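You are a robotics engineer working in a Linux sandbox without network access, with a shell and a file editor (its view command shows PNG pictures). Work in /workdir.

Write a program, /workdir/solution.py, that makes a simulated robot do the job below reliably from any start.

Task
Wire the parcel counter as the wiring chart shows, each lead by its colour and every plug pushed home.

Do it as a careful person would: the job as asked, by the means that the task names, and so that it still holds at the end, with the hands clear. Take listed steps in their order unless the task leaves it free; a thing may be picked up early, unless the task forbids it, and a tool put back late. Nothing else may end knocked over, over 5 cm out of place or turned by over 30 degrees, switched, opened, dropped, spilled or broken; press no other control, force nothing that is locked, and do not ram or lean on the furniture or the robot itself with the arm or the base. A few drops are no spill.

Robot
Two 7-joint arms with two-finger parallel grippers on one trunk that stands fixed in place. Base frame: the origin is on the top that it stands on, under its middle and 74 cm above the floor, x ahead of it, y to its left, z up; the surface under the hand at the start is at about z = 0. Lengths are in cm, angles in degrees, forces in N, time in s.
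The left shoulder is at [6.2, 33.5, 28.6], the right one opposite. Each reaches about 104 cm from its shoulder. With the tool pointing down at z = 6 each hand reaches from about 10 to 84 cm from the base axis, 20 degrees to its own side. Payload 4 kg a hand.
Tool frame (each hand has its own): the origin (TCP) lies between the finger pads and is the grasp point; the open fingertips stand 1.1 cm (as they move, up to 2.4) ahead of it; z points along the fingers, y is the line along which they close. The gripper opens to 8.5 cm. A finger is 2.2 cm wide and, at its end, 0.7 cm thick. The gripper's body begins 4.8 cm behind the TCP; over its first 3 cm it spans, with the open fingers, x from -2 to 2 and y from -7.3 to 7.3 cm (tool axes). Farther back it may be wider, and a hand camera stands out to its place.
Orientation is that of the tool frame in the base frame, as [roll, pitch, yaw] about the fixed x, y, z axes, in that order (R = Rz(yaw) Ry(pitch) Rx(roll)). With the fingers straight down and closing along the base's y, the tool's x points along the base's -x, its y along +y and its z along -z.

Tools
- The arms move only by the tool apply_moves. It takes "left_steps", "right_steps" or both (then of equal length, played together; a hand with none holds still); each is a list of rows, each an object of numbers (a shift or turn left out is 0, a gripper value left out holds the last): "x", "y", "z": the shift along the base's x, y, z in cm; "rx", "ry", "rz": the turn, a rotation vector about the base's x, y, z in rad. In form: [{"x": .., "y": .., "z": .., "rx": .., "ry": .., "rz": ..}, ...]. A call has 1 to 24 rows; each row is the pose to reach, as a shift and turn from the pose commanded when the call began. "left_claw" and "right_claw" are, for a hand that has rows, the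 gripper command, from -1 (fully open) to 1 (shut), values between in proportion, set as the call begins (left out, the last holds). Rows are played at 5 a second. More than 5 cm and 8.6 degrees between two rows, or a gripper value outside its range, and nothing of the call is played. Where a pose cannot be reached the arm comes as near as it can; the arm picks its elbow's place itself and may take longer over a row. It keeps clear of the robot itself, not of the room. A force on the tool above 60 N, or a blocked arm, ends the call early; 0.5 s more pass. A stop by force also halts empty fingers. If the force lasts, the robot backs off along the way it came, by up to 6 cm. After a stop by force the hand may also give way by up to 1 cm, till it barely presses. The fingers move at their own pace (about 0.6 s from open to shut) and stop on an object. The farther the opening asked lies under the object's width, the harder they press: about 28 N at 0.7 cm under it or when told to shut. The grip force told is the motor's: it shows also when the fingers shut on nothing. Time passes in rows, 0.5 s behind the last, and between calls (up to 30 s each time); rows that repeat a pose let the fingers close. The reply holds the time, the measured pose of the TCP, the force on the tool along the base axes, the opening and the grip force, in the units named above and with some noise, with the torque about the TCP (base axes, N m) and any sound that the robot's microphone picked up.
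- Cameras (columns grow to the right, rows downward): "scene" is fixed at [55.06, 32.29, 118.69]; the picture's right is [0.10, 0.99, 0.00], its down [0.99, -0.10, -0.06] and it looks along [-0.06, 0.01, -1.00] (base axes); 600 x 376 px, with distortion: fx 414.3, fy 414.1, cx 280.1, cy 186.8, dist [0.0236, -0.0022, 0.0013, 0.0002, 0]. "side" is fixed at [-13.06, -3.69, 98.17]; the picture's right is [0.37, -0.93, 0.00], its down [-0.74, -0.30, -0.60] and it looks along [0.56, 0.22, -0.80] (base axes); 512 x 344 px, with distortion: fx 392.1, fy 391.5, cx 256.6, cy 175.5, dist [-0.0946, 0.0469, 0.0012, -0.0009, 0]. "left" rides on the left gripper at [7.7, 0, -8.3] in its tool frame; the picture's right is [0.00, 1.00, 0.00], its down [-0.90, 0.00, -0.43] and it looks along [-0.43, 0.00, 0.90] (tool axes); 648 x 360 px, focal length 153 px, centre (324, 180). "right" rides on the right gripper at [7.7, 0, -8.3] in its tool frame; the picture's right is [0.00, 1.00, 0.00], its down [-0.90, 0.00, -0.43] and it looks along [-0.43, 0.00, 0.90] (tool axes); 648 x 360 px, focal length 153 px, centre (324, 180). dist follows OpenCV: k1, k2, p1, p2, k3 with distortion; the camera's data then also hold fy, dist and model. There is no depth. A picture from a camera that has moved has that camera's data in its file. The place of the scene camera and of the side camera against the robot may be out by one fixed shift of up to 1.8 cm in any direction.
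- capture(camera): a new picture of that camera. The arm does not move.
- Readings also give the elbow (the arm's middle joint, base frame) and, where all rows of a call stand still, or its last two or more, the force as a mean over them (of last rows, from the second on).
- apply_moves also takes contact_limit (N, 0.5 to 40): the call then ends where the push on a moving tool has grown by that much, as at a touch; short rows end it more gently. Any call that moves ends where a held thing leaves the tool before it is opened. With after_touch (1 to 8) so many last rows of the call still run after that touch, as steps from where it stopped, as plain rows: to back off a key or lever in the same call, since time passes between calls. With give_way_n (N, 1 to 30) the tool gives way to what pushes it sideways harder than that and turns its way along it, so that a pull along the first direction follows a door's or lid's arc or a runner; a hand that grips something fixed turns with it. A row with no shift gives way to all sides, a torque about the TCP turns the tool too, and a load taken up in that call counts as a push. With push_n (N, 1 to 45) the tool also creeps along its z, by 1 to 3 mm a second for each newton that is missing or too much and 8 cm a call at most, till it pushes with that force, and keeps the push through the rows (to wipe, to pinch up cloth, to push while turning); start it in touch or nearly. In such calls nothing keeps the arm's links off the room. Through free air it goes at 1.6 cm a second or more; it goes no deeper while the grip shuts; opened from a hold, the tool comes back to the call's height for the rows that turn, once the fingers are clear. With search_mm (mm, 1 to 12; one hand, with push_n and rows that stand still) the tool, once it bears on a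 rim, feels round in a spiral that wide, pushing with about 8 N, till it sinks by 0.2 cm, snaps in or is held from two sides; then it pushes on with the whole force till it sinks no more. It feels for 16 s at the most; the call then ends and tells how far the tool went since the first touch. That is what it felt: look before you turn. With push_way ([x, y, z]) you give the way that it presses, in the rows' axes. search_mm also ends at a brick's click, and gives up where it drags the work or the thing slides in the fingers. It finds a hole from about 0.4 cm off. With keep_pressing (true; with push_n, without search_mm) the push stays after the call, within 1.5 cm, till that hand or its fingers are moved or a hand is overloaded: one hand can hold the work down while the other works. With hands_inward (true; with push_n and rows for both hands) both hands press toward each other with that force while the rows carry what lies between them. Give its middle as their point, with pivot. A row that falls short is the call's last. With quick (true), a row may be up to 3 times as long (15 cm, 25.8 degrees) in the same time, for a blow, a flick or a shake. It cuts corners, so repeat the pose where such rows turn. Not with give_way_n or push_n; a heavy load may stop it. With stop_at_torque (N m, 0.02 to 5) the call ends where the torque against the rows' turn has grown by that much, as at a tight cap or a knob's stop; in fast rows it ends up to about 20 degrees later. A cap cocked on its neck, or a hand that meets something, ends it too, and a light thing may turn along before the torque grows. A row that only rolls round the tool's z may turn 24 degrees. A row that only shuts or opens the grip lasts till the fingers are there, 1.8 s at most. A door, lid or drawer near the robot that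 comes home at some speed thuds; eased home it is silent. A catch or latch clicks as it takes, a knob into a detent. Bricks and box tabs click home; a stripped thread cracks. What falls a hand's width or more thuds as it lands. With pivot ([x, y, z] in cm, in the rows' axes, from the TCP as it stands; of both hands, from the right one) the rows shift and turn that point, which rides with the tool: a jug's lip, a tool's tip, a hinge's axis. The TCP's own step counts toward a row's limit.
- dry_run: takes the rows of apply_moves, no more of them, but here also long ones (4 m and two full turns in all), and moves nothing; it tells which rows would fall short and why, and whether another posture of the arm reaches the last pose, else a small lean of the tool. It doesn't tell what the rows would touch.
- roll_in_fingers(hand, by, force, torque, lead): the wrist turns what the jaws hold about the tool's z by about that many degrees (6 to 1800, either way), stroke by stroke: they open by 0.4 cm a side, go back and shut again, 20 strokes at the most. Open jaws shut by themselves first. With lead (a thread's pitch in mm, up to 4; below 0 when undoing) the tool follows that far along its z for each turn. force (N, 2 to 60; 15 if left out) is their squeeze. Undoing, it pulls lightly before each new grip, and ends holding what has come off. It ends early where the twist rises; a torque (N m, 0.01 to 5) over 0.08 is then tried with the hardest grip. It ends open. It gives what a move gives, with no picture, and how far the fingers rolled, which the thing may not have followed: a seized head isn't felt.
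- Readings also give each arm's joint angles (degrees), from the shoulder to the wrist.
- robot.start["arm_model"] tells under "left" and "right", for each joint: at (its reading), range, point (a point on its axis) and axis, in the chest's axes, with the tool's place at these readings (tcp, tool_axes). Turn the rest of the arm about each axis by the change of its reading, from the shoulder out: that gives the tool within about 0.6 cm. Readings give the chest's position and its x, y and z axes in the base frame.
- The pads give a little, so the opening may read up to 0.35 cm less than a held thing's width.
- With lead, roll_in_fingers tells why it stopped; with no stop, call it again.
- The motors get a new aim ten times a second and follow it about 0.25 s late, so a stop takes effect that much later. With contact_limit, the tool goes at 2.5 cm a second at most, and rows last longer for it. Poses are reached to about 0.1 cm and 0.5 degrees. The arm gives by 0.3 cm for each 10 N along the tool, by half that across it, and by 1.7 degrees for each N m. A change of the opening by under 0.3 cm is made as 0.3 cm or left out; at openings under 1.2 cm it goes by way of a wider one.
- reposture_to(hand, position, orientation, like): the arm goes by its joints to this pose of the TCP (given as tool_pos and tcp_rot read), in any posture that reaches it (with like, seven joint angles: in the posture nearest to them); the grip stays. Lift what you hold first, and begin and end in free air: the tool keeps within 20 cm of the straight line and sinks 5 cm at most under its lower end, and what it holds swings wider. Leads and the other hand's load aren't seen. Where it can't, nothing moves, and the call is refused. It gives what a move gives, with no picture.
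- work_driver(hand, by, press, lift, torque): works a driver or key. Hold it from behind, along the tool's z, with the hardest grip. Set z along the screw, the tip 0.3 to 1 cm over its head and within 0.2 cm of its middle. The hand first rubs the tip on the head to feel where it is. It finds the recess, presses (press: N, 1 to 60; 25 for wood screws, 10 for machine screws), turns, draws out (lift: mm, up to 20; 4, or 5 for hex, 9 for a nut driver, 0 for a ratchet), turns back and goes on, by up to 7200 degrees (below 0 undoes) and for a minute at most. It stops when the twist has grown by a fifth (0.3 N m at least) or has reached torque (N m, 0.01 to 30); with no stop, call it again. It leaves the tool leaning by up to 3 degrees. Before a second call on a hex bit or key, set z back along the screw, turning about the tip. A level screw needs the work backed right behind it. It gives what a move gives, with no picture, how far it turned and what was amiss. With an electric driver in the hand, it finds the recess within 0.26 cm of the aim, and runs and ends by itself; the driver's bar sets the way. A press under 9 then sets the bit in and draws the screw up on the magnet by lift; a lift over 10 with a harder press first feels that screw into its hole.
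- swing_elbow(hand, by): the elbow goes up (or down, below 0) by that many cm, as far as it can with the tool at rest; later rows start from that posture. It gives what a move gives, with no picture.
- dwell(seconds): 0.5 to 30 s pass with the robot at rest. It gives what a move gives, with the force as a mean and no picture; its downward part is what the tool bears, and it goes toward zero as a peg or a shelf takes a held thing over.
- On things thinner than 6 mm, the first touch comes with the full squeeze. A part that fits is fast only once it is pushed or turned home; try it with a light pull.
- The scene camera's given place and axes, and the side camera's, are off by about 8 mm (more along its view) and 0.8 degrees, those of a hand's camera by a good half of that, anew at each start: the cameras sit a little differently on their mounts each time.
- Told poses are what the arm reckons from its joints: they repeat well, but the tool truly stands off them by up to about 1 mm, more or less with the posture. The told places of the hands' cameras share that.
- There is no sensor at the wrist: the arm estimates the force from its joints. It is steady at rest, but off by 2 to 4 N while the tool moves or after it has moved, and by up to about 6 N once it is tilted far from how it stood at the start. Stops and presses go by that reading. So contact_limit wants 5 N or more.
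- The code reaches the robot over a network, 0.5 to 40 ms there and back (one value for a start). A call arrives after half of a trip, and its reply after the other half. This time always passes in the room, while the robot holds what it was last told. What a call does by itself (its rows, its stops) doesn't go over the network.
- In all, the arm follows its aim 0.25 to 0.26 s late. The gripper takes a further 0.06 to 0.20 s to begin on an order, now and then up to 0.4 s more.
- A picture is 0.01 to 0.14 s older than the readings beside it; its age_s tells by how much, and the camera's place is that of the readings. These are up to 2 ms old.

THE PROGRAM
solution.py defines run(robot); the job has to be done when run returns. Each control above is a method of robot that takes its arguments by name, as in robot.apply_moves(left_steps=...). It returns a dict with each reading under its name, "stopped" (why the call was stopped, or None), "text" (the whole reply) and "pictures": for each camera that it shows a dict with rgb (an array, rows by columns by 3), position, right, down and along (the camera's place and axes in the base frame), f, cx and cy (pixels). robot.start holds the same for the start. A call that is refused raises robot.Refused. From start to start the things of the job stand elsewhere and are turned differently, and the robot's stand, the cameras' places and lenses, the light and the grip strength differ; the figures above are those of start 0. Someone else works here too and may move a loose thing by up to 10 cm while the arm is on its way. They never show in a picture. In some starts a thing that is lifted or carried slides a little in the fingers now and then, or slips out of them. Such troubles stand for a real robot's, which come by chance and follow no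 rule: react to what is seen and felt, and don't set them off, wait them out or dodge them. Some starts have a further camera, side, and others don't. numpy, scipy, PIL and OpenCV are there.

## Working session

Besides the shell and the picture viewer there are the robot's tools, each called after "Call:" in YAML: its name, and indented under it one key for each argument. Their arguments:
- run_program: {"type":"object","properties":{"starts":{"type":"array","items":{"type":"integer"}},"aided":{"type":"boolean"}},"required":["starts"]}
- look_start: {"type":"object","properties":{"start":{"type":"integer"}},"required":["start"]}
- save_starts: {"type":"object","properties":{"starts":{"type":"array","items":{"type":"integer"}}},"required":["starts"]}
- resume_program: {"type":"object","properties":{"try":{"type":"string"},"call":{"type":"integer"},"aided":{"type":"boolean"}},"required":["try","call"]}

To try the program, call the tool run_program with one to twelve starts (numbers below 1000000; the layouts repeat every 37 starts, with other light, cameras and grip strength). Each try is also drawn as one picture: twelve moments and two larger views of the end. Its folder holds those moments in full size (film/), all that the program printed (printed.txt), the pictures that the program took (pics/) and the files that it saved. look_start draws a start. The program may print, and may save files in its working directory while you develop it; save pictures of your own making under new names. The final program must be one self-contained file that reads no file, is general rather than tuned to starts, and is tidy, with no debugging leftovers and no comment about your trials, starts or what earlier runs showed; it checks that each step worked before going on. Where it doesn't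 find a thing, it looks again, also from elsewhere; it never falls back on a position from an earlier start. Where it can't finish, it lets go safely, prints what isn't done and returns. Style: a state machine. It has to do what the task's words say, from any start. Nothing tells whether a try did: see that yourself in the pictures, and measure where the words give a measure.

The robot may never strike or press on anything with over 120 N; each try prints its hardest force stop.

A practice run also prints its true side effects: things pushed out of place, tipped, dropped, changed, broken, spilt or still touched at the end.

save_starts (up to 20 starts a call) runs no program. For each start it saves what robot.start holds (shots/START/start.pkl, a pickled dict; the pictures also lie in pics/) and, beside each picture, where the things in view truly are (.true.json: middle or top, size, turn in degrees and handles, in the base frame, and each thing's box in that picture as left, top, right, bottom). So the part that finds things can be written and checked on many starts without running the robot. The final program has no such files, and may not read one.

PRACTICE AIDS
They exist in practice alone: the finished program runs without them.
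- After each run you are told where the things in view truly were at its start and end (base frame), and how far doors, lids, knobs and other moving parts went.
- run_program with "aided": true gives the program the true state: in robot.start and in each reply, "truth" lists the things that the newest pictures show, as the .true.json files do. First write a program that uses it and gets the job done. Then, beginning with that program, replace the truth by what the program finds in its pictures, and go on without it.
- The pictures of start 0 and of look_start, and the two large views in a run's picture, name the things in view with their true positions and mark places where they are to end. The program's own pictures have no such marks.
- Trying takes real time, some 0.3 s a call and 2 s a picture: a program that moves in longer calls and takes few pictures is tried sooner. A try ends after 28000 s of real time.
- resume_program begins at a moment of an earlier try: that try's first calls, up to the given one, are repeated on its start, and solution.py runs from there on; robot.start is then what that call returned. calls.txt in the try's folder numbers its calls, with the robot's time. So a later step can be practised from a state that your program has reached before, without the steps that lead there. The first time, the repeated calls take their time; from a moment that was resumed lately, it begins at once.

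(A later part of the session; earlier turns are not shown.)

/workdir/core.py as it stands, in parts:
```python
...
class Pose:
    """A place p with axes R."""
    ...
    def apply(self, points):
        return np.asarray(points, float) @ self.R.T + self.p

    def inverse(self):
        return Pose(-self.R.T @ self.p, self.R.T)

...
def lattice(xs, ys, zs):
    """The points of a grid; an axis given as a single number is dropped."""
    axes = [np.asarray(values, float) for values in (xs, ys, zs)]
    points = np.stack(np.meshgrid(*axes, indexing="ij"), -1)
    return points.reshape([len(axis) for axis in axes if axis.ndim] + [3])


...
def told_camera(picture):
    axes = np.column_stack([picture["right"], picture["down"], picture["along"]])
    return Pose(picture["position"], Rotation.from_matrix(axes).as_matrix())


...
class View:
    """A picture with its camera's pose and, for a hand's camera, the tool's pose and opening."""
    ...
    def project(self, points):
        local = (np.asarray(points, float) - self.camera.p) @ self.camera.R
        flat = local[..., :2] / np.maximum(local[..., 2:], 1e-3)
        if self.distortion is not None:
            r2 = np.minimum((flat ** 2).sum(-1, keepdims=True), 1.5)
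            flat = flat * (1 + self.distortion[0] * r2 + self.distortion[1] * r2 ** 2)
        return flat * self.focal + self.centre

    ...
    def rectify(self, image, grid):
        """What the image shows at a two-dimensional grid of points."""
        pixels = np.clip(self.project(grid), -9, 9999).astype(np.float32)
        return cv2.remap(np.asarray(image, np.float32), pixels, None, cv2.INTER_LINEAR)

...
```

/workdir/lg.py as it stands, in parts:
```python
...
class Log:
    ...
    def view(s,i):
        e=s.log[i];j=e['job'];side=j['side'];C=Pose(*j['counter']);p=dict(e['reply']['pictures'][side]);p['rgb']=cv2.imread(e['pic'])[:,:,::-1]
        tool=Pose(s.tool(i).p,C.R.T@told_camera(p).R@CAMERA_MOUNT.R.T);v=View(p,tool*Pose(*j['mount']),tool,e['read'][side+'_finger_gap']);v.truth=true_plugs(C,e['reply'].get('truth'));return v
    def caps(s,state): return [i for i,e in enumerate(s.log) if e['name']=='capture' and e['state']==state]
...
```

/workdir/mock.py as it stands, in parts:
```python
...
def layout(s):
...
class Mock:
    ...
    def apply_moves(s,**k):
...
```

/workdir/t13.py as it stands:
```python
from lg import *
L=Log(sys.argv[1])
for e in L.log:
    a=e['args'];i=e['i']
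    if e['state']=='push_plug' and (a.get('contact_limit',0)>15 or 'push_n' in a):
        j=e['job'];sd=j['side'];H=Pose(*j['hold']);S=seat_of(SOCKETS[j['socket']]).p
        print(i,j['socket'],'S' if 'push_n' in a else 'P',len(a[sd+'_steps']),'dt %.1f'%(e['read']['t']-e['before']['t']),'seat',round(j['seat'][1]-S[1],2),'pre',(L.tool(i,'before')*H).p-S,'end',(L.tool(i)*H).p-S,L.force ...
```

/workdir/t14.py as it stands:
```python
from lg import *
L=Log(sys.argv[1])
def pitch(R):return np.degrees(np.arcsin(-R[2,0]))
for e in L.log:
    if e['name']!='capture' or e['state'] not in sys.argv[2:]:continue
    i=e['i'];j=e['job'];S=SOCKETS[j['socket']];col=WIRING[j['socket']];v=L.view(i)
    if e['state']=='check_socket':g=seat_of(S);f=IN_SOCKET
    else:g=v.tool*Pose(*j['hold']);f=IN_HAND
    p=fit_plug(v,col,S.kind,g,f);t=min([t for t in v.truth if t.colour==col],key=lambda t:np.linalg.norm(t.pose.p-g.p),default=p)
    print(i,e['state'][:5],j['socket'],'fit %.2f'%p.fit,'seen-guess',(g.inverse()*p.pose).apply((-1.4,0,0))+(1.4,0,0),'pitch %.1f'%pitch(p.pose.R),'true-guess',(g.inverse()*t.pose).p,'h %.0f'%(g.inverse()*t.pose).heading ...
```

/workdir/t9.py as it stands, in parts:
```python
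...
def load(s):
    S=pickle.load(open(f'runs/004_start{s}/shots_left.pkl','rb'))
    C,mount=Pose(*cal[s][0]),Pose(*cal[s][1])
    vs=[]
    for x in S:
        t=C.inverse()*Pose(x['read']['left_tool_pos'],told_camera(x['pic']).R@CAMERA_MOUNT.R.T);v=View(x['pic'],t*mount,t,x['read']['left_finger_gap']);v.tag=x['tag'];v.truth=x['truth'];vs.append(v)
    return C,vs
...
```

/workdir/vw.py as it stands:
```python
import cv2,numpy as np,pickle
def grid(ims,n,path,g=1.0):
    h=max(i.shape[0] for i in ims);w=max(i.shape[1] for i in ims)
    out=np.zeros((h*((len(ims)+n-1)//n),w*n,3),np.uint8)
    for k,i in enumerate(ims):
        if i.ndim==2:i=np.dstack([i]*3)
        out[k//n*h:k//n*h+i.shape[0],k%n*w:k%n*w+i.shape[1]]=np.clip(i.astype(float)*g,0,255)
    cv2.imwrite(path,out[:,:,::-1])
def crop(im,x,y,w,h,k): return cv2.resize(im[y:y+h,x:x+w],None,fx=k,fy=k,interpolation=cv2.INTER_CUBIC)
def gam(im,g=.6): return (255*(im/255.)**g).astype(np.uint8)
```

```bash
cd /workdir && python3 lg.py 008_14 52 64; python3 - <<'E'
from lg import *
L=Log('008_14')
for e in L.log[53:62]:print(e['i'],np.round(e['args'].get('like',[])),np.round(e['args'].get('position',[]),1),e['read']['left_joint angles'],e['read']['left_elbow'])
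print(L.log[58]['read']['right_tool_pos'],L.log[58]['read']['right_elbow'])
print([l for l in L.log[60]['reply']['text'].splitlines() if not l.startswith(('left_','right_','chest'))])
E
python3 lg.py 008_23 188 200;  python3 lg.py 008_34 72 92
```

```text
52 l choose_plug 7 apply {'left_steps': 4, 'left_claw': 0.29} [ -7.98 -16.78  18.97] h-0 F [-1.  0.  1.] 3.0   
53 l choose_plug 7 captu {}
54 l inspect_plug 9 apply {'left_steps': 8, 'left_claw': 0.41} [ -8.48 -36.69   7.72] h-33 F [-0. -0.  1.] 2.5   
55 l inspect_plug 9 captu {}
56 l inspect_plug 9 apply {'left_steps': 6} [ -8.55 -36.7   28.03] h-33 F [-2. -2.  1.] 2.5   
57 l inspect_plug 9 repos {} [ -8.32 -36.47  25.69] h-31 F [-1. -1. -1.] 2.5   
58 l inspect_plug 9 repos {} [ -8.32 -36.47  25.69] h-31 F [-1. -1. -1.] 2.5  it found no way there; nothing moved 
59 l let_go 9 apply {'left_steps': 4, 'left_claw': 0.39} [ -8.31 -36.47  25.7 ] h-31 F [-1. -2. -1.] 2.5   
60 l let_go 9 apply {'left_steps': 6} [ -8.27 -36.49  27.3 ] h-31 F [-2. -2.  1.] 2.5   
61 l let_go 9 apply {'left_steps': 4, 'left_claw': 0.39} [ -8.25 -36.5   27.29] h-31 F [-2. -3.  1.] 2.5   
62 l let_go 9 apply {'left_steps': 6} [ -8.25 -36.5   27.3 ] h-31 F [-2. -3.  1.] 2.5   
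63 l let_go 9 apply {'left_steps': 4, 'left_claw': 0.39} [ -8.25 -36.5   27.3 ] h-31 F [-2. -3.  1.] 2.5   
53 [] [] [41.9, 3.3, 13.0, 130.5, -9.2, 32.0, -156.7] [8.3, 31.71, 70.6]
54 [] [] [59.2, 23.4, -5.9, 137.4, -15.1, 5.0, -151.6] [15.0, 19.02, 67.19]
55 [] [] [59.2, 23.4, -5.9, 137.4, -15.1, 5.0, -151.6] [15.0, 19.02, 67.19]
56 [] [] [74.9, 7.1, 8.5, 104.1, -0.9, 68.8, -168.3] [7.89, 28.0, 70.3]
57 [ 101.   15.   45.  104.  -12.   72. -156.] [19.6  1.  25.7] [99.4, 14.2, 42.8, 103.6, -11.1, 71.6, -156.8] [4.89, 22.3, 69.31]
58 [ 127.   22.   82.  103.  -23.   75. -143.] [19.7 -0.6 28. ] [99.4, 14.2, 42.8, 103.6, -11.1, 71.6, -156.8] [4.89, 22.3, 69.31]
59 [] [] [99.4, 14.1, 42.7, 103.6, -11.1, 71.6, -156.8] [5.0, 22.31, 69.28]
60 [] [] [99.7, 13.0, 42.7, 101.6, -10.2, 74.2, -157.8] [5.01, 23.1, 69.5]
61 [] [] [99.7, 13.1, 42.7, 101.5, -10.2, 74.2, -157.8] [5.01, 23.1, 69.5]
[37.36, -33.51, 24.42] [16.3, -11.5, 63.31]
['t: 80.2', 'left hand out of reach, approached as far as the arm can: row 2 (row 2: the arm would meet the other arm; short by 0.4 cm and 0.0 degrees)', "left joints allow a turn about the tool's z of: [350.0, -20.0]"]
188 l inspect_plug 3 apply {'left_steps': 7, 'left_claw': 0.36} [-8.18 32.74  7.72] h-23 F [-2.  1. -1.] 2.69   
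189 l inspect_plug 3 captu {}
190 l choose_plug 3 apply {'left_steps': 7, 'left_claw': 0.29} [-8.04 17.81 19.01] h-0 F [-0.  1. -2.] 2.96   
191 l choose_plug 3 captu {}
192 l inspect_plug 0 apply {'left_steps': 8, 'left_claw': 0.36} [-6.63 36.21  6.94] h-23 F [-2.  2.  0.] 2.69   
193 l inspect_plug 0 captu {}
194 l inspect_plug 0 apply {'left_steps': 2} [-3.99 37.91  7.34] h-23 F [-2.  1. -1.] 2.69   
195 l grip_plug 0 apply {'left_steps': 8, 'contact_limit': 9} [-3.99 37.93  3.36] h-23 F [-0.  1.  0.] 2.69   
196 l grip_plug 0 apply {'left_steps': 4, 'left_claw': 1.0} [-3.99 37.93  3.35] h-23 F [-0.  1. -0.] 0.0   
197 l grip_plug 0 captu {}
198 l let_go 0 apply {'left_steps': 4, 'left_claw': 0.34} [-3.99 37.93  3.36] h-23 F [-0.  1.  0.] 2.81   
199 l let_go 0 apply {'left_steps': 6} [-4.02 38.    8.86] h-23 F [-1.  1.  0.] 2.81   
72 r grip_plug 9 apply {'right_steps': 4, 'right_claw': 1.0} [ -8.09 -34.04   2.61] h-23 F [ 1.  0. -0.] 1.61   
73 r grip_plug 9 captu {}
74 r carry_plug 9 apply {'right_steps': 11} [ -4.37 -34.01   4.89] h0 F [-1.  0. -1.] 1.61   
75 r aim_plug 9 captu {}
76 r aim_plug 9 apply {'right_steps': 2} [ -3.62 -33.91   4.76] h0 F [ 0.  0. -2.] 1.61   
77 r push_plug 9 apply {'right_steps': 13, 'contact_limit': np.float64(30.0)} [ -2.31 -33.97   4.77] h0 F [-22.  -1.   8.] 1.61   
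78 r push_plug 9 apply {'right_steps': 4, 'contact_limit': np.float64(8.37)} [ -2.1  -33.98   4.66] h0 F [-27.  -0.   6.] 1.61   
79 r draw_back 9 apply {'right_steps': 2} [ -2.08 -33.97   4.66] h0 F [ 0. -2. -0.] 1.61   
80 r draw_back 9 apply {'right_steps': 10, 'contact_limit': 8} [ -2.12 -33.97   4.66] h0 F [ 1.  0. -1.] 1.61 stopped in row 4 (right hand): the force on the tool changed by as much as was asked; the commanded pose now lies on the row's line, as far along as the tool got  
81 r let_go 9 apply {'right_steps': 4, 'right_claw': 0.39} [ -2.12 -33.97   4.67] h0 F [ 0. -0. -1.] 2.59   
82 r let_go 9 apply {'right_steps': 6} [ -2.11 -33.93  10.17] h0 F [ 1. -1. -2.] 2.59   
83 r check_socket 9 captu {}
84 r check_socket 9 apply {'right_steps': 2, 'right_claw': 0.39} [ -4.38 -34.     9.  ] h0 F [-1. -0.  1.] 2.59   
85 r check_socket 9 captu {}
86 r regrip_in_socket 9 apply {'right_steps': 2} [ -2.33 -33.81   8.71] h-3 F [-0.  0. -2.] 2.59   
87 r grip_plug 9 apply {'right_steps': 8, 'contact_limit': 9} [ -2.32 -33.79   4.72] h-3 F [-0. -1. -2.] 2.59   
88 r grip_plug 9 apply {'right_steps': 4, 'right_claw': 1.0} [ -2.34 -33.82   4.72] h-3 F [-1. -3. -2.] 1.61   
89 r grip_plug 9 captu {}
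90 r push_plug 9 apply {'right_steps': 6, 'contact_limit': np.float64(30.0)} [ -1.82 -33.95   4.77] h0 F [-13.  -2.   5.] 1.61   ['heard: snap']
91 r let_go 9 apply {'right_steps': 4, 'right_claw': 0.39} [ -1.81 -33.95   4.77] h0 F [ 1. -1. -0.] 2.59   
```

```bash
cd /workdir && sed -i "s/,'next',.*$/)/; s/'dt %.1f'%(e\['read'\]\['t'\]-e\['before'\]\['t'\]),//" t13.py; python3 t13.py 008_34; python3 t14.py 008_34 grip_plug aim_plug | head -12; python3 lg.py 008_5 272 284; cat > sh.py <<'E'
from lg import *
import os
# sh.py run:i[:x,y,w,h,k] ...
ims=[];Ls={};box=None
for a in sys.argv[2:]:
    p=a.split(':');L=Ls.setdefault(p[0],None) or Log(p[0]);Ls[p[0]]=L
    if len(p)>2:box=[int(x) for x in p[2].split(',')]
    for i in p[1].split(','):
        im=cv2.imread(L.log[int(i)]['pic'])[:,:,::-1];im=np.ascontiguousarray(gam(crop(im,*box) if box else im,.75));cv2.putText(im,p[0]+':'+i,(3,12),0,.45,(255,255,255));ims.append(im)
if os.path.exists('v/a.png'):os.remove('v/a.png')
grid(ims,int(sys.argv[1]),'v/a.png')
E
python3 - <<'E'
from lg import *
L=Log('008_2');print([(e['i'],e['state'][:4]) for e in L.log[195:240] if e['name']=='capture'])
E
```

```text
48 8 P 13 seat 0.0 pre [-1.8  -0.05 -0.04] end [-0.05  0.01  0.  ] [-12.  -1.   2.] 28.6  ['heard: snap']
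77 9 P 13 seat 0.05 pre [-1.82  0.08 -0.02] end [-0.55  0.02 -0.04] [-22.  -1.   8.] 28.7  []
90 9 P 6 seat 0.0 pre [-0.47  0.1  -0.  ] end [0.03 0.06 0.03] [-13.  -2.   5.] 29.0  ['heard: snap']
109 6 P 13 seat 0.05 pre [-1.8   0.04  0.02] end [-0.63  0.06 -0.04] [-24.  -1.   5.] 28.7  []
122 6 P 6 seat 0.0 pre [-0.46  0.06 -0.  ] end [ 0.04  0.05 -0.02] [-12.   1.   2.] 28.8  ['heard: snap']
137 7 P 13 seat 0.0 pre [-1.86  0.03  0.02] end [-0.05 -0.01 -0.08] [-13.  -2.   1.] 28.8  ['heard: snap']
172 5 P 11 seat 0.09 pre [-1.4   0.08 -0.02] end [0.02 0.07 0.  ] [-11.   3.   1.] 29.2  ['heard: snap']
187 4 P 11 seat 0.08 pre [-1.46  0.14  0.  ] end [-0.09  0.11 -0.03] [-16.   3.   4.] 29.5  ['heard: snap']
202 1 P 11 seat 0.09 pre [-1.49  0.06  0.04] end [ 0.07  0.08 -0.09] [-11.  -1.  -1.] 29.2  ['heard: snap']
217 2 P 11 seat 0.1 pre [-1.35  0.11 -0.06] end [-0.02  0.1  -0.02] [-14.  -1.   7.] 28.6  ['heard: snap']
232 0 P 11 seat 0.1 pre [-1.4  0.1 -0. ] end [-0.05  0.1  -0.01] [-13.  -2.   5.] 28.8  ['heard: snap']
263 3 P 11 seat 0.09 pre [-1.37  0.07 -0.04] end [ 0.02  0.08 -0.01] [-13.   1.   2.] 28.9  ['heard: snap']
44 grip_ 8 fit 0.98 seen-guess [ 0.23 -0.01 -0.31] pitch -3.8 true-guess [ 0.05  0.03 -0.  ] h 0 90
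46 aim_p 8 fit 0.98 seen-guess [ 0.19 -0.01 -0.2 ] pitch 1.7 true-guess [0.07 0.09 0.03] h 0 90
59 grip_ 9 fit 0.82 seen-guess [ 0.18 -0.04 -0.12] pitch 2.6 true-guess [0.02 0.12 0.03] h 0 90
73 grip_ 9 fit 0.96 seen-guess [ 0.29  0.   -0.35] pitch -4.3 true-guess [ 0.12  0.01 -0.  ] h 0 90
75 aim_p 9 fit 0.98 seen-guess [ 0.21 -0.   -0.19] pitch 1.7 true-guess [0.15 0.   0.03] h 0 90
89 grip_ 9 fit 0.98 seen-guess [ 0.09 -0.02 -0.18] pitch 0.4 true-guess [ 0.06  0.04 -0.1 ] h -0 92
105 grip_ 6 fit 0.92 seen-guess [ 0.22  0.01 -0.18] pitch 1.2 true-guess [ 0.11  0.02 -0.  ] h -0 90
107 aim_p 6 fit 0.91 seen-guess [0.06 0.02 0.06] pitch 3.6 true-guess [0.05 0.08 0.04] h -0 90
121 grip_ 6 fit 0.89 seen-guess [-0.03  0.01 -0.05] pitch 0.9 true-guess [ 0.03  0.06 -0.1 ] h 0 92
133 grip_ 7 fit 0.71 seen-guess [ 0.43  0.02 -0.37] pitch -1.4 true-guess [ 0.13  0.01 -0.  ] h -1 90
135 aim_p 7 fit 0.66 seen-guess [ 0.5  -0.02 -0.43] pitch -2.0 true-guess [0.2  0.06 0.02] h -1 90
168 grip_ 5 fit 0.96 seen-guess [ 0.11  0.01 -0.08] pitch 0.8 true-guess [-0.01 -0.04 -0.  ] h 1 90
272 r check_socket 3 captu {}
273 r audit 0 apply {'right_steps': 15} [-14.87 -35.1   41.97] h-79 F [ 3.  2. -2.] 2.75   
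274 l check_socket 0 apply {'left_steps': 10, 'left_claw': 0.34} [-1.92 30.95 10.43] h-0 F [-1.  0. -0.] 2.8   
275 l check_socket 0 captu {}
276 l check_socket 0 apply {'left_steps': 2, 'left_claw': 0.34} [-4.4  31.02  9.05] h-0 F [-1. -0.  0.] 2.85   
277 l check_socket 0 captu {}
278 l choose_plug None apply {'left_steps': 4, 'left_claw': 0.29} [-8.   25.4  19.06] h0 F [-0. -0.  0.] 3.12   
279 l choose_plug None captu {}
280 l inspect_plug 0 apply {'left_steps': 9, 'left_claw': 0.36} [-12.    21.55   8.01] h44 F [-1.  1. -0.] 2.72   
281 l inspect_plug 0 captu {}
282 l inspect_plug 0 apply {'left_steps': 3} [-12.46  21.16   6.78] h44 F [-0.  3.  1.] 2.72   
283 l grip_plug 0 apply {'left_steps': 9, 'contact_limit': 9} [-12.48  21.15   2.73] h44 F [-2.  1.  0.] 2.72   
[(196, 'choo'), (198, 'insp'), (202, 'grip'), (208, 'choo'), (210, 'insp'), (214, 'grip'), (219, 'choo'), (221, 'insp'), (225, 'grip'), (230, 'choo'), (232, 'insp'), (236, 'grip')]
```

```bash
cd /workdir && python3 lg.py 008_5 215 272 | grep -E "carry|shift|push|lay_down|grip_plug . apply \{'[a-z_]*': 4"; python3 sh.py 2 008_2:196,198,202,210 008_5:275,279
```

```text
230 l grip_plug 0 apply {'left_steps': 4, 'left_claw': 1.0} [-8.11 40.92  2.66] h-19 F [-0.  1. -2.] 1.79   
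232 l carry_plug 0 apply {'left_steps': 13} [-4.16 30.95  5.  ] h-0 F [-2.  3.  0.] 1.79   
235 l push_plug 0 apply {'left_steps': 11, 'contact_limit': np.float64(30.0)} [-2.01 31.04  5.09] h-0 F [-14.   2.   5.] 1.79   ['heard: snap']
250 l grip_plug 3 apply {'left_steps': 4, 'left_claw': 1.0} [-9.5  35.2   2.87] h0 F [ 0. -0.  2.] 1.84   
252 l shift_plug 3 apply {'left_steps': 18} [-9.26  7.92  7.7 ] h-0 F [-0.  0.  2.] 1.79   ['heard: pop']
253 l shift_plug 3 apply {'left_steps': 2} [-9.17  7.81  7.78] h0 F [-1.  2. -1.] 1.79   
254 l lay_down 3 apply {'left_steps': 8, 'contact_limit': 6} [-9.12  7.75  3.85] h0 F [ 0.  0. -1.] 1.84 stopped in row 7 (left hand): the held thing left the tool; the commanded pose is now the measured one  
264 r grip_plug 3 apply {'right_steps': 4, 'right_claw': 1.0} [-9.06  7.09  2.75] h1 F [ 3.  0. -0.] 1.79   
266 r carry_plug 3 apply {'right_steps': 9} [-4.22  7.76  5.1 ] h0 F [ 3.  0. -1.] 1.79   
269 r push_plug 3 apply {'right_steps': 11, 'contact_limit': np.float64(30.0)} [-1.89  7.78  5.15] h0 F [-10.   0.   3.] 1.79   ['heard: snap']
```

View /workdir/v/a.png

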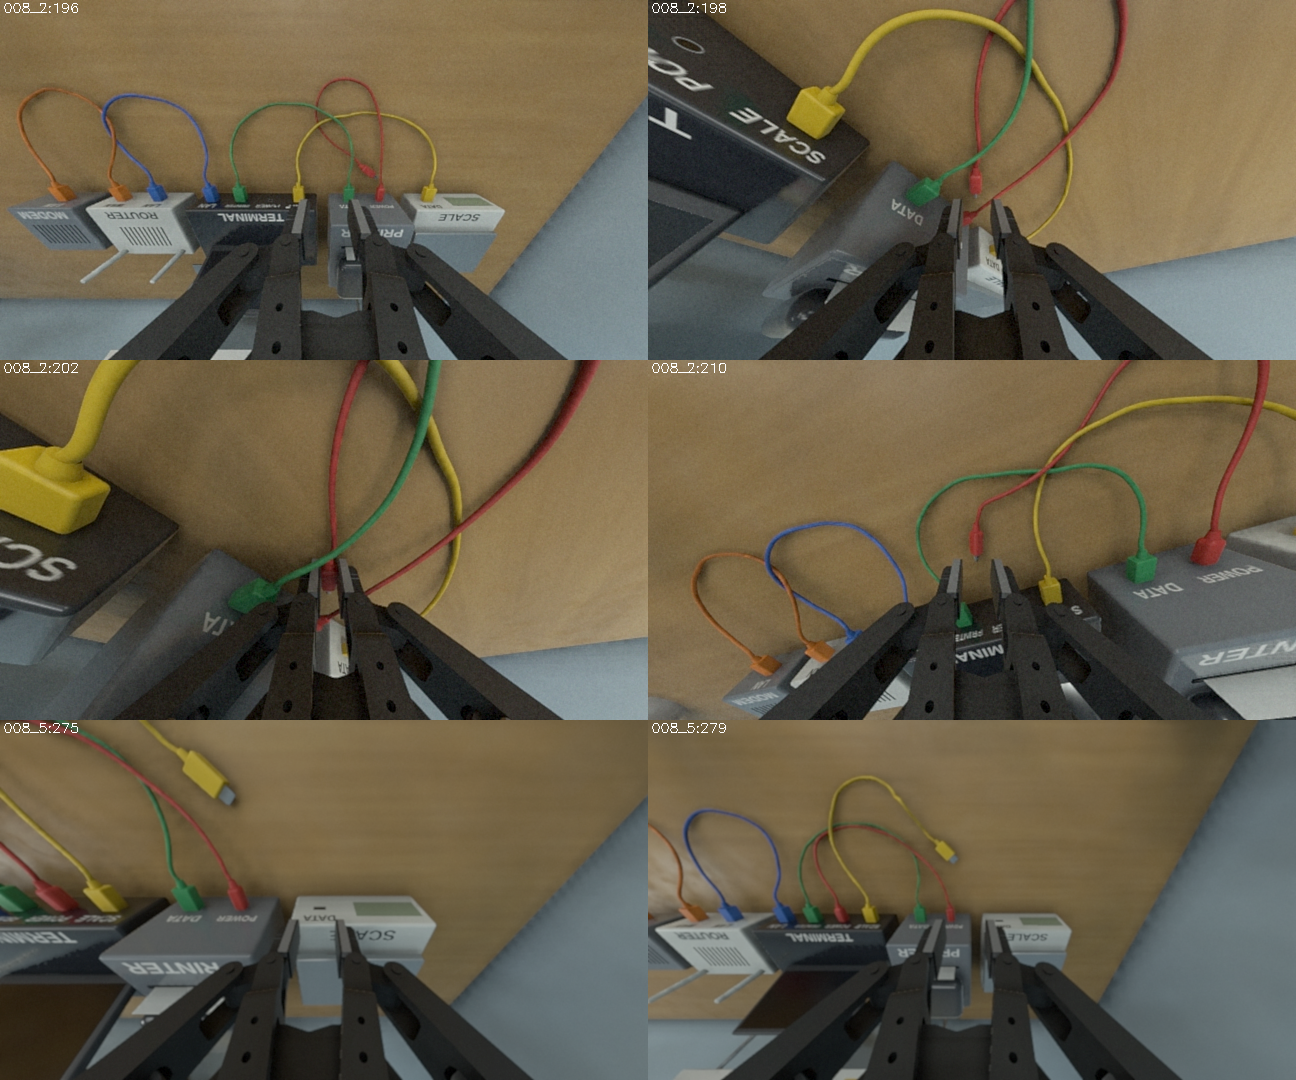

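```bash
cd /workdir && python3 lg.py 008_2 210 220;python3 lg.py 008_5 240 250 | grep captu; python3 sh.py 3 008_2:214,225:224,130,200,140,2 008_5:251  008_23:193,197 008_34:59
```

```text
210 l inspect_plug 4 captu {}
211 l inspect_plug 4 apply {'left_steps': 3} [-9.18  2.16  6.77] h-18 F [ 2. -1.  0.] 2.2   
212 l grip_plug 4 apply {'left_steps': 9, 'contact_limit': 9} [-9.25  2.1   2.77] h-18 F [ 0. -0.  1.] 2.2   
213 l grip_plug 4 apply {'left_steps': 4, 'left_claw': 1.0} [-9.26  2.11  2.8 ] h-18 F [ 0. -0.  2.] 1.79   
214 l grip_plug 4 captu {}
215 l lay_down 4 apply {'left_steps': 1, 'contact_limit': 6} [-9.25  2.11  2.98] h-18 F [ 1. -1.  0.] 1.79   
216 l let_go 4 apply {'left_steps': 4, 'left_claw': 0.46} [-9.28  2.12  2.99] h-18 F [ 0. -1.  0.] 2.28   
217 l let_go 4 apply {'left_steps': 6} [-9.35  2.08  8.5 ] h-18 F [ 0.  1. -1.] 2.28   
218 l choose_plug 4 apply {'left_steps': 6, 'left_claw': 0.29} [-8.07 12.58 19.  ] h-0 F [-1. -0. -2.] 3.0   
219 l choose_plug 4 captu {}
240 l choose_plug 0 captu {}
242 l inspect_plug 3 captu {}
244 l choose_plug 3 captu {}
246 l inspect_plug 3 captu {}
```

View /workdir/v/a.png

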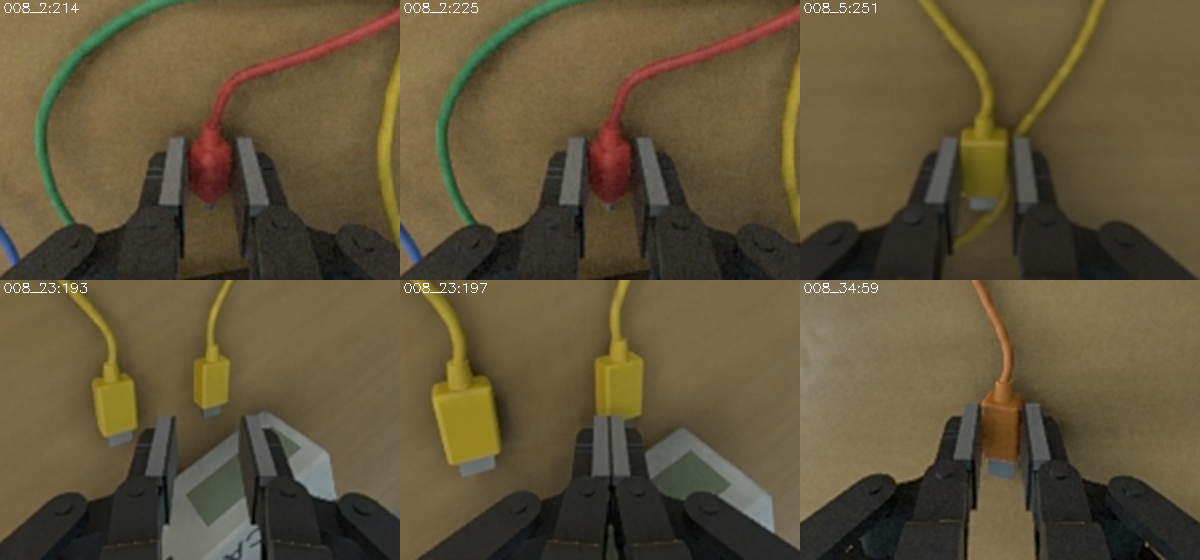

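```bash
cd /workdir && cat > seq.py <<'E'
from lg import *
ims=[]
for a in sys.argv[1:]:
    r,_,rng=a.partition(':');L=Log(r);c=L.caps('choose_plug');c=eval('c[%s]'%rng.replace('-',':')) if rng else c
    for i in c:
        v=L.view(i);g=lattice(np.arange(1,-27,-.16),np.arange(46,-12,-.16)-(0 if v.camera.p[1]>-5 else 34),.8)
        im=np.ascontiguousarray(gam(v.rectify(v.rgb,g),.7));n=next((e['job']['socket'] for e in L.log[i:] if e['state']=='inspect_plug'),None);cv2.putText(im,'%s:%d>%s'%(r,i,n),(3,168),0,.45,(255,255,255));ims.append(im)
if os.path.exists('v/a.png'):os.remove('v/a.png')
grid(ims,4,'v/a.png')
E
python3 seq.py 008_2:3-11 008_5:4-12 008_34:6-14
```

```text
(no output)
```

View /workdir/v/a.png

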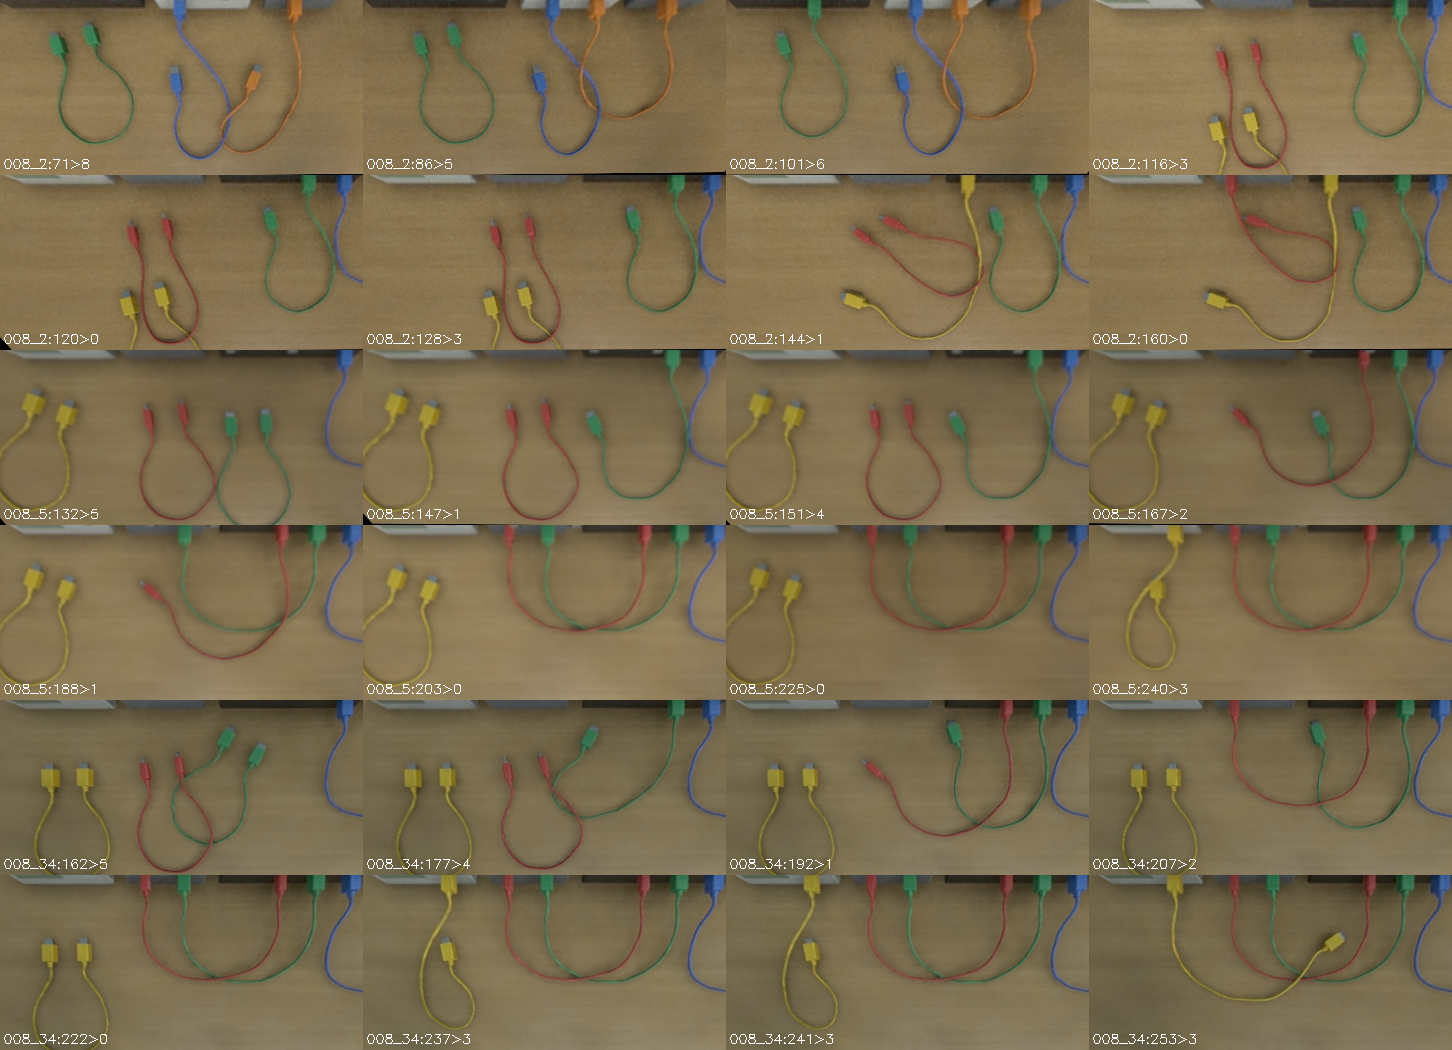

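```bash
cd /workdir && cat > solution.py <<'E'
def run(robot):
    def T(r): return [l[:230] for l in r['text'].splitlines() if not l.startswith(('left_','right_','chest','t:'))]
    def P(n,r): print(n,r.get('left_tool_pos'),r.get('right_elbow'),r['stopped'],T(r))
    print('arm_model' in robot.start)
    r=robot.dry_run(left_steps=[dict(z=10),dict(x=30,z=10)]);print(list(r));P('dry',r)
    P('dry',robot.dry_run(left_steps=[dict(x=20),dict(x=20,y=20,rz=1.0)]))
    P('up',robot.apply_moves(left_steps=[dict(z=4),dict(z=8)]))
    P('x',robot.apply_moves(left_steps=[dict(y=4),dict(y=8),dict(y=12)]))
    r=robot.swing_elbow(hand='right',by=15);P('sw',r);print(r['right_joint angles'],r['right_tool_pos'])
E
```

```text
(no output)
```

Call:
resume_program:
  try: "008_start14"
  call: 58

```text
start 14: the program ran to its end; ended at 82 s after 5 calls; force stops 0; side effects: none; picture: runs/009_start14/film.png
truly, at the start (base frame, cm): yellow lead middle [65.0, 63.0, 0.3]; yellow plug middle [72.4, 55.1, 0.6], turned -152.0 degrees; yellow plug middle [67.5, 52.5, 0.6], turned -152.0 degrees; red lead middle [51.7, 40.8, 0.3]; red plug middle [62.6, 41.6, 0.7], turned -101.0 degrees; red plug middle [61.5, 36.1, 0.7], turned -101.0 degrees; green lead middle [37.6, 37.4, 0.3]; green plug middle [47.7, 33.4, 0.6], turned -127.0 degrees; green plug middle [44.3, 28.9, 0.6], turned -126.0 degrees; blue lead middle [30.1, 22.9, 0.3]; blue plug middle [39.4, 17.1, 0.7], turned -136.0 degrees; blue plug middle [35.4, 13.2, 0.7], turned -136.0 degrees; orange lead middle [20.1, 9.7, 0.3]; orange plug middle [25.3, 0.0, 0.7], turned -167.0 degrees; orange plug middle [19.8, -1.3, 0.7], turned -167.0 degrees
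truly, at the end (base frame, cm): yellow lead middle [65.0, 63.0, 0.3]; yellow plug middle [72.4, 55.1, 0.6], turned -152.0 degrees; yellow plug middle [67.5, 52.5, 0.6], turned -152.0 degrees; red lead middle [51.7, 40.8, 0.3]; red plug middle [62.6, 41.6, 0.7], turned -101.0 degrees; red plug middle [61.5, 36.1, 0.7], turned -101.0 degrees; green lead middle [37.6, 37.4, 0.3]; green plug middle [47.7, 33.4, 0.6], turned -127.0 degrees; green plug middle [44.3, 28.9, 0.6], turned -126.0 degrees; blue lead middle [31.1, 20.3, 0.8]; blue plug middle [39.4, 17.1, 0.7], turned -137.0 degrees; blue plug middle [38.2, 9.4, 3.0], turned -135.0 degrees; orange lead middle [20.1, 9.7, 0.3]; orange plug middle [25.3, 0.0, 0.7], turned -167.0 degrees; orange plug middle [19.8, -1.3, 0.7], turned -167.0 degrees
True
['stopped', 'text', 'left hand would fall short', 'pictures']
dry None None None ['left hand would fall short: row 1 (row 1: the arm would meet the other arm; short by 8.5 cm and 0.0 degrees; another posture of the arm reaches the last pose)']
dry None None None ['every row is in reach']
up [19.62, 0.99, 27.22] [16.29, -11.47, 63.3] None ['left hand out of reach, approached as far as the arm can: row 1 (row 1: the arm would meet the other arm; short by 2.5 cm and 0.0 degrees)', "left joints allow a turn about the tool's z of: [350.0, -10.0]"]
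x [19.6, 12.98, 27.15] [16.3, -11.61, 63.3] None ["left joints allow a turn about the tool's z of: [360.0, -10.0]"]
sw [19.6, 12.91, 27.15] [15.7, -12.1, 63.8] stopped (right hand): the arm was blocked (upper arm on something outside); the commanded pose is now the measured one ['right hand out of reach, approached as far as the arm can: row 1', 'the right upper arm leant on something, up to 58 N', 'hardest press of base, trunk or arm so far: 56 N', 'stops so far: 1', 'stopped (right hand): the arm was blocked (upper arm on something outside); the commanded pose is now the measured one']
[-117.7, -32.3, -83.8, 112.1, -32.6, 74.4, -135.0] [37.35, -33.44, 24.22]
```

```bash
cd /workdir && ls runs/009_start14/film | head -20; python3 - <<'E'
from lg import *
L=Log('008_14');i=L.caps('read_chart')[0]
d=pickle.load(open('shots/14/start.pkl','rb'))
ims=[gam(p['rgb'],.7) for k,p in d['pictures'].items() if k!='left']+[gam(cv2.imread(L.log[i]['pic'])[:,:,::-1],.7)]
os.remove('v/a.png');grid(ims,2,'v/a.png')
C=Pose(*L.log[60]['job']['counter']);print(C.p,C.heading,C.inverse().apply([[15.7,-12.1,63.8],[6.2,-33.5,28.6],[37.35,-33.44,24.2],[0,0,0]]))
E
```

```text
00_0s.png
01_5s.png
02_17s.png
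03_24s.png
04_30s.png
05_35s.png
06_48s.png
07_54s.png
08_59s.png
09_66s.png
10_79s.png
11_82s.png
[51.25 20.96  0.  ] -44.864979709616264 [[ -1.87 -48.51  63.8 ]
 [  6.49 -70.38  28.6 ]
 [ 28.53 -48.36  24.2 ]
 [-21.53 -51.01   0.  ]]
```

View /workdir/v/a.png

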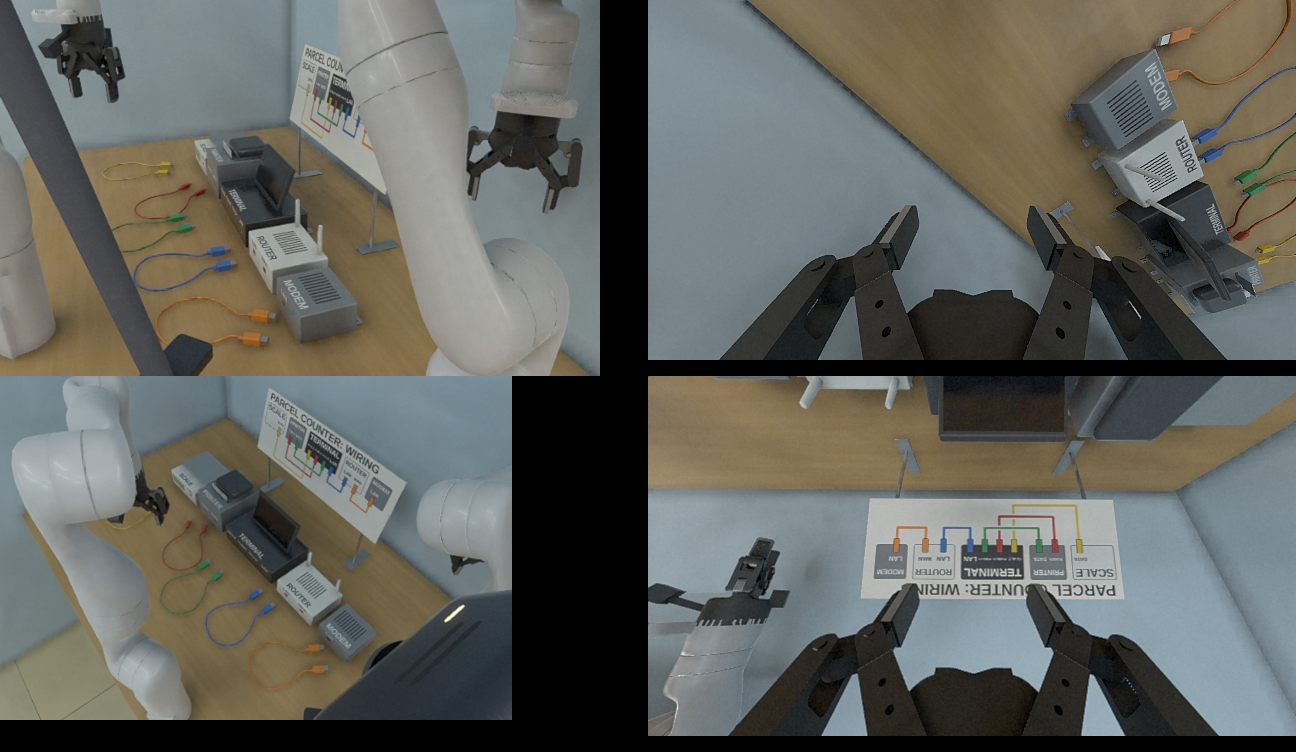

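```bash
cd /workdir && python3 - <<'E'
from mock import *
from vw import *
best=[]
for s in range(37):
    d,C,P=layout(s);o=[]
    for k in('scene','side'):
        if k in d['pictures']:
            c=C.inverse()*told_camera(d['pictures'][k]);o.append(c.p.round().astype(int).tolist());best.append((c.R[1,2],s,k))
    print(s,o,np.round(d['right_elbow']).astype(int).tolist(),end='; ')
best.sort();os.remove('v/a.png');print(best[:4]);grid([gam(layout(s)[0]['pictures'][k]['rgb'],.7) for _,s,k in best[:4]],2,'v/a.png')
E
```

```text
0 [[-5, 6, 119], [-28, -68, 98]] [16, -12, 63]; 1 [[-29, -25, 121], [-53, 46, 97]] [16, -12, 64]; 2 [[-26, -36, 117], [-58, -82, 70]] [22, -7, 57]; 3 [[-32, -14, 120], [-36, 47, 100]] [16, -55, 63]; 4 [[-4, -24, 121], [-53, -67, 91]] [15, -55, 63]; 5 [[-20, -81, 37], [-62, -113, 120]] [23, -33, 67]; 6 [[4, 28, 113], [-87, -100, 147]] [19, -8, 60]; 7 [[-36, -30, 118], [-55, -90, 121]] [17, -10, 62]; 8 [[-25, 6, 120], [-57, -79, 70]] [15, -55, 64]; 9 [[-28, -103, 54], [-33, -65, 102]] [16, -55, 63]; 10 [[-40, -97, 36], [-98, -120, 113]] [17, -10, 62]; 11 [[-28, 17, 116], [-12, -97, 74]] [16, -55, 63]; 12 [[-29, -3, 119], [-36, -68, 99]] [16, -12, 63]; 13 [[-35, -101, 43], [-60, 44, 85]] [16, -12, 64]; 14 [[-24, -95, 56], [-41, -55, 99]] [16, -12, 63]; 15 [[-26, -87, 52], [-21, -3, 112]] [18, -39, 69]; 16 [[-28, -36, 117], [-26, 49, 98]] [16, -55, 63]; 17 [[-27, -98, 61], [-35, 45, 99]] [16, -12, 64]; 18 [[-23, -90, 47], [-54, -53, 83]] [17, -10, 62]; 19 [[-42, -105, 37], [-51, -70, 91]] [15, -55, 63]; 20 [[-25, 18, 117], [-50, -73, 92]] [15, -55, 63]; 21 [[-22, 23, 113], [-14, -86, 126]] [15, -55, 63]; 22 [[-29, -39, 113], [-64, -141, 118]] [19, -8, 60]; 23 [[-28, -14, 125], [-37, 48, 104]] [16, -12, 63]; 24 [[-39, -100, 45], [-67, 51, 69]] [16,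 -12, 63]; 25 [[-26, -3, 122], [-43, -70, 95]] [16, -12, 64]; 26 [[5, -44, 116], [-36, 43, 101]] [23, -6, 55]; 27 [[-25, -10, 120], [-54, 51, 84]] [15, -55, 64]; 28 [[-24, 15, 117], [-59, -138, 130]] [16, -12, 64]; 29 [[-24, 20, 115], [-43, -67, 97]] [19, -8, 60]; 30 [[-24, 18, 116], [-54, -86, 70]] [15, -55, 64]; 31 [[-26, -11, 120], [-21, -90, 85]] [23, -6, 55]; 32 [[-44, -102, 41], [-63, 47, 83]] [16, -55, 63]; 33 [[-27, 2, 120], [-42, -119, 99]] [16, -12, 63]; 34 [[-27, -2, 107], [-10, -93, 98]] [11, -33, 70]; 35 [[-37, 19, 119], [-10, -77, 103]] [16, -55, 63]; 36 [[-21, -87, 34], [-71, -82, 91]] [17, -39, 69]; [(np.float64(-0.5640050106981433), 24, 'side'), (np.float64(-0.5029226217262994), 27, 'side'), (np.float64(-0.49991577026638917), 16, 'side'), (np.float64(-0.4660365899886707), 32, 'side')]
```

View /workdir/v/a.png

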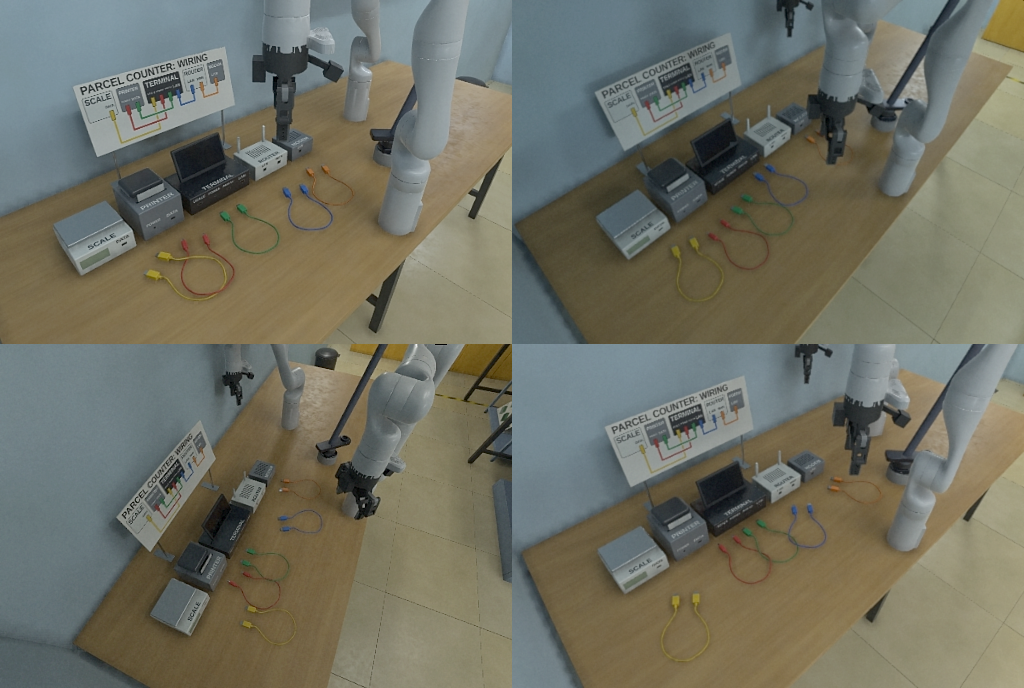

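```bash
cd /workdir && python3 - <<'E'
from mock import *
from vw import *
os.remove('v/a.png');grid([gam(layout(s)[0]['pictures'][k]['rgb'],.7) for s,k in ((26,'scene'),(6,'side'),(22,'side'),(21,'side'))],2,'v/a.png')
E
```

```text
(no output)
```

View /workdir/v/a.png

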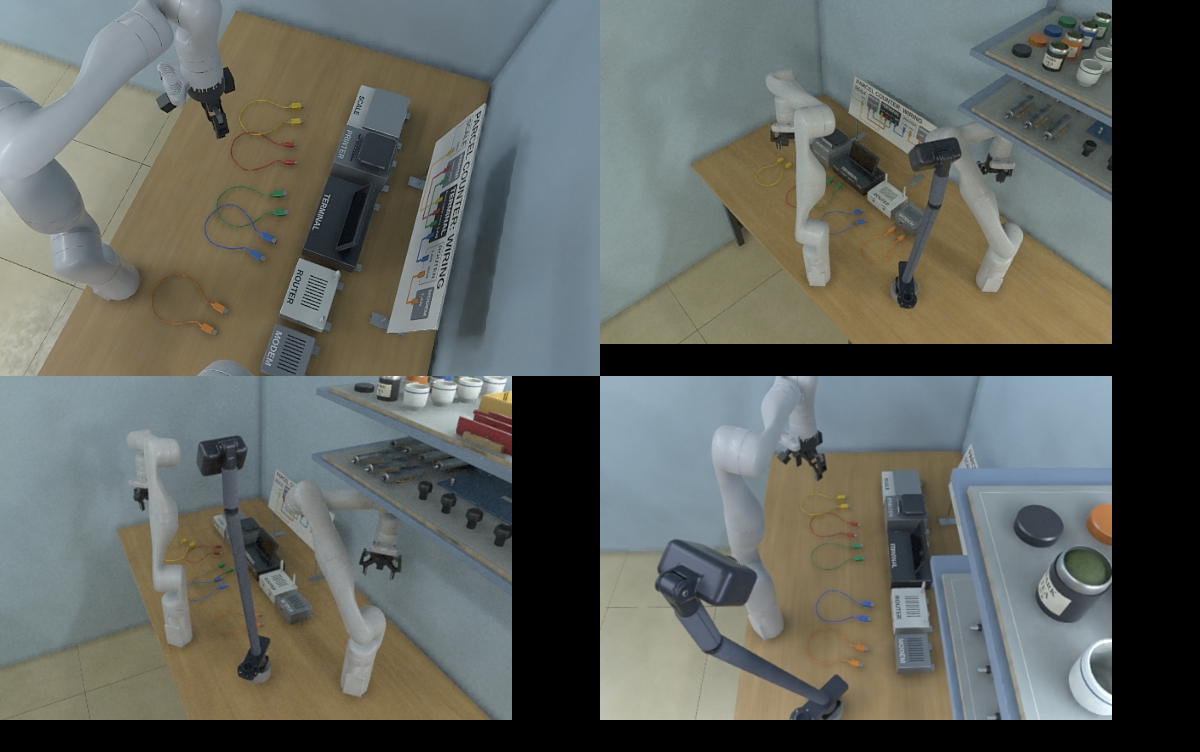

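```bash
cd /workdir && python3 - <<'E'
from mock import *
def V(s,k):
    d,C,_=layout(s);p=d['pictures'][k];return View(p,C.inverse()*told_camera(p)),View(p,told_camera(p))
def tri(obs,b=0):
    r=least_squares(lambda x:np.ravel([V(s,k)[b].project(x)-px for s,k,px in obs]),[0,-40*(1-b),60]);return r.x.round(1),r.fun.round(1)
print('shelf',tri([(6,'side',(360,107)),(22,'side',(313,80)),(21,'side',(333,181))]))
print('upper',tri([(6,'side',(371,50)),(22,'side',(317,15)),(21,'side',(351,94))]))
print('corner',tri([(26,'scene',(489,82)),(21,'side',(356,76)),(14,'side',(228,42))]))
print('head',tri([(6,'side',(336,154)),(22,'side',(222,78)),(21,'side',(107,196))],1))
print('post',tri([(6,'side',(335,205)),(22,'side',(231,134)),(21,'side',(112,274))],1))
print('foot',tri([(6,'side',(304,266)),(22,'side',(259,265)),(21,'side',(238,306))],1))
E
```

```text
shelf (array([ -0.7, -48.7,  73. ]), array([-0.8,  1.3,  1.9, -0.7, -0.4, -0.4]))
upper (array([ -1. , -48.6,  90.9]), array([-1.2,  2.5,  1.7, -1.6, -0. , -0.4]))
corner (array([37.1, 58.5,  2.5]), array([-0.7, -0.2,  1.3, -1.8,  0.4,  1.5]))
head (array([-11.4,   1.9,  83.2]), array([-4. ,  4.1, 10.8,  0.9, -3.2, -3.1]))
post (array([-16.1,  -0.4,  71.8]), array([ 2.5,  3.7,  5.1,  2.9, -2.5, -5.3]))
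foot (array([6.8, 1.1, 7.8]), array([ 0.1,  2.3,  3. , -0.1, -1.3, -2.3]))
```

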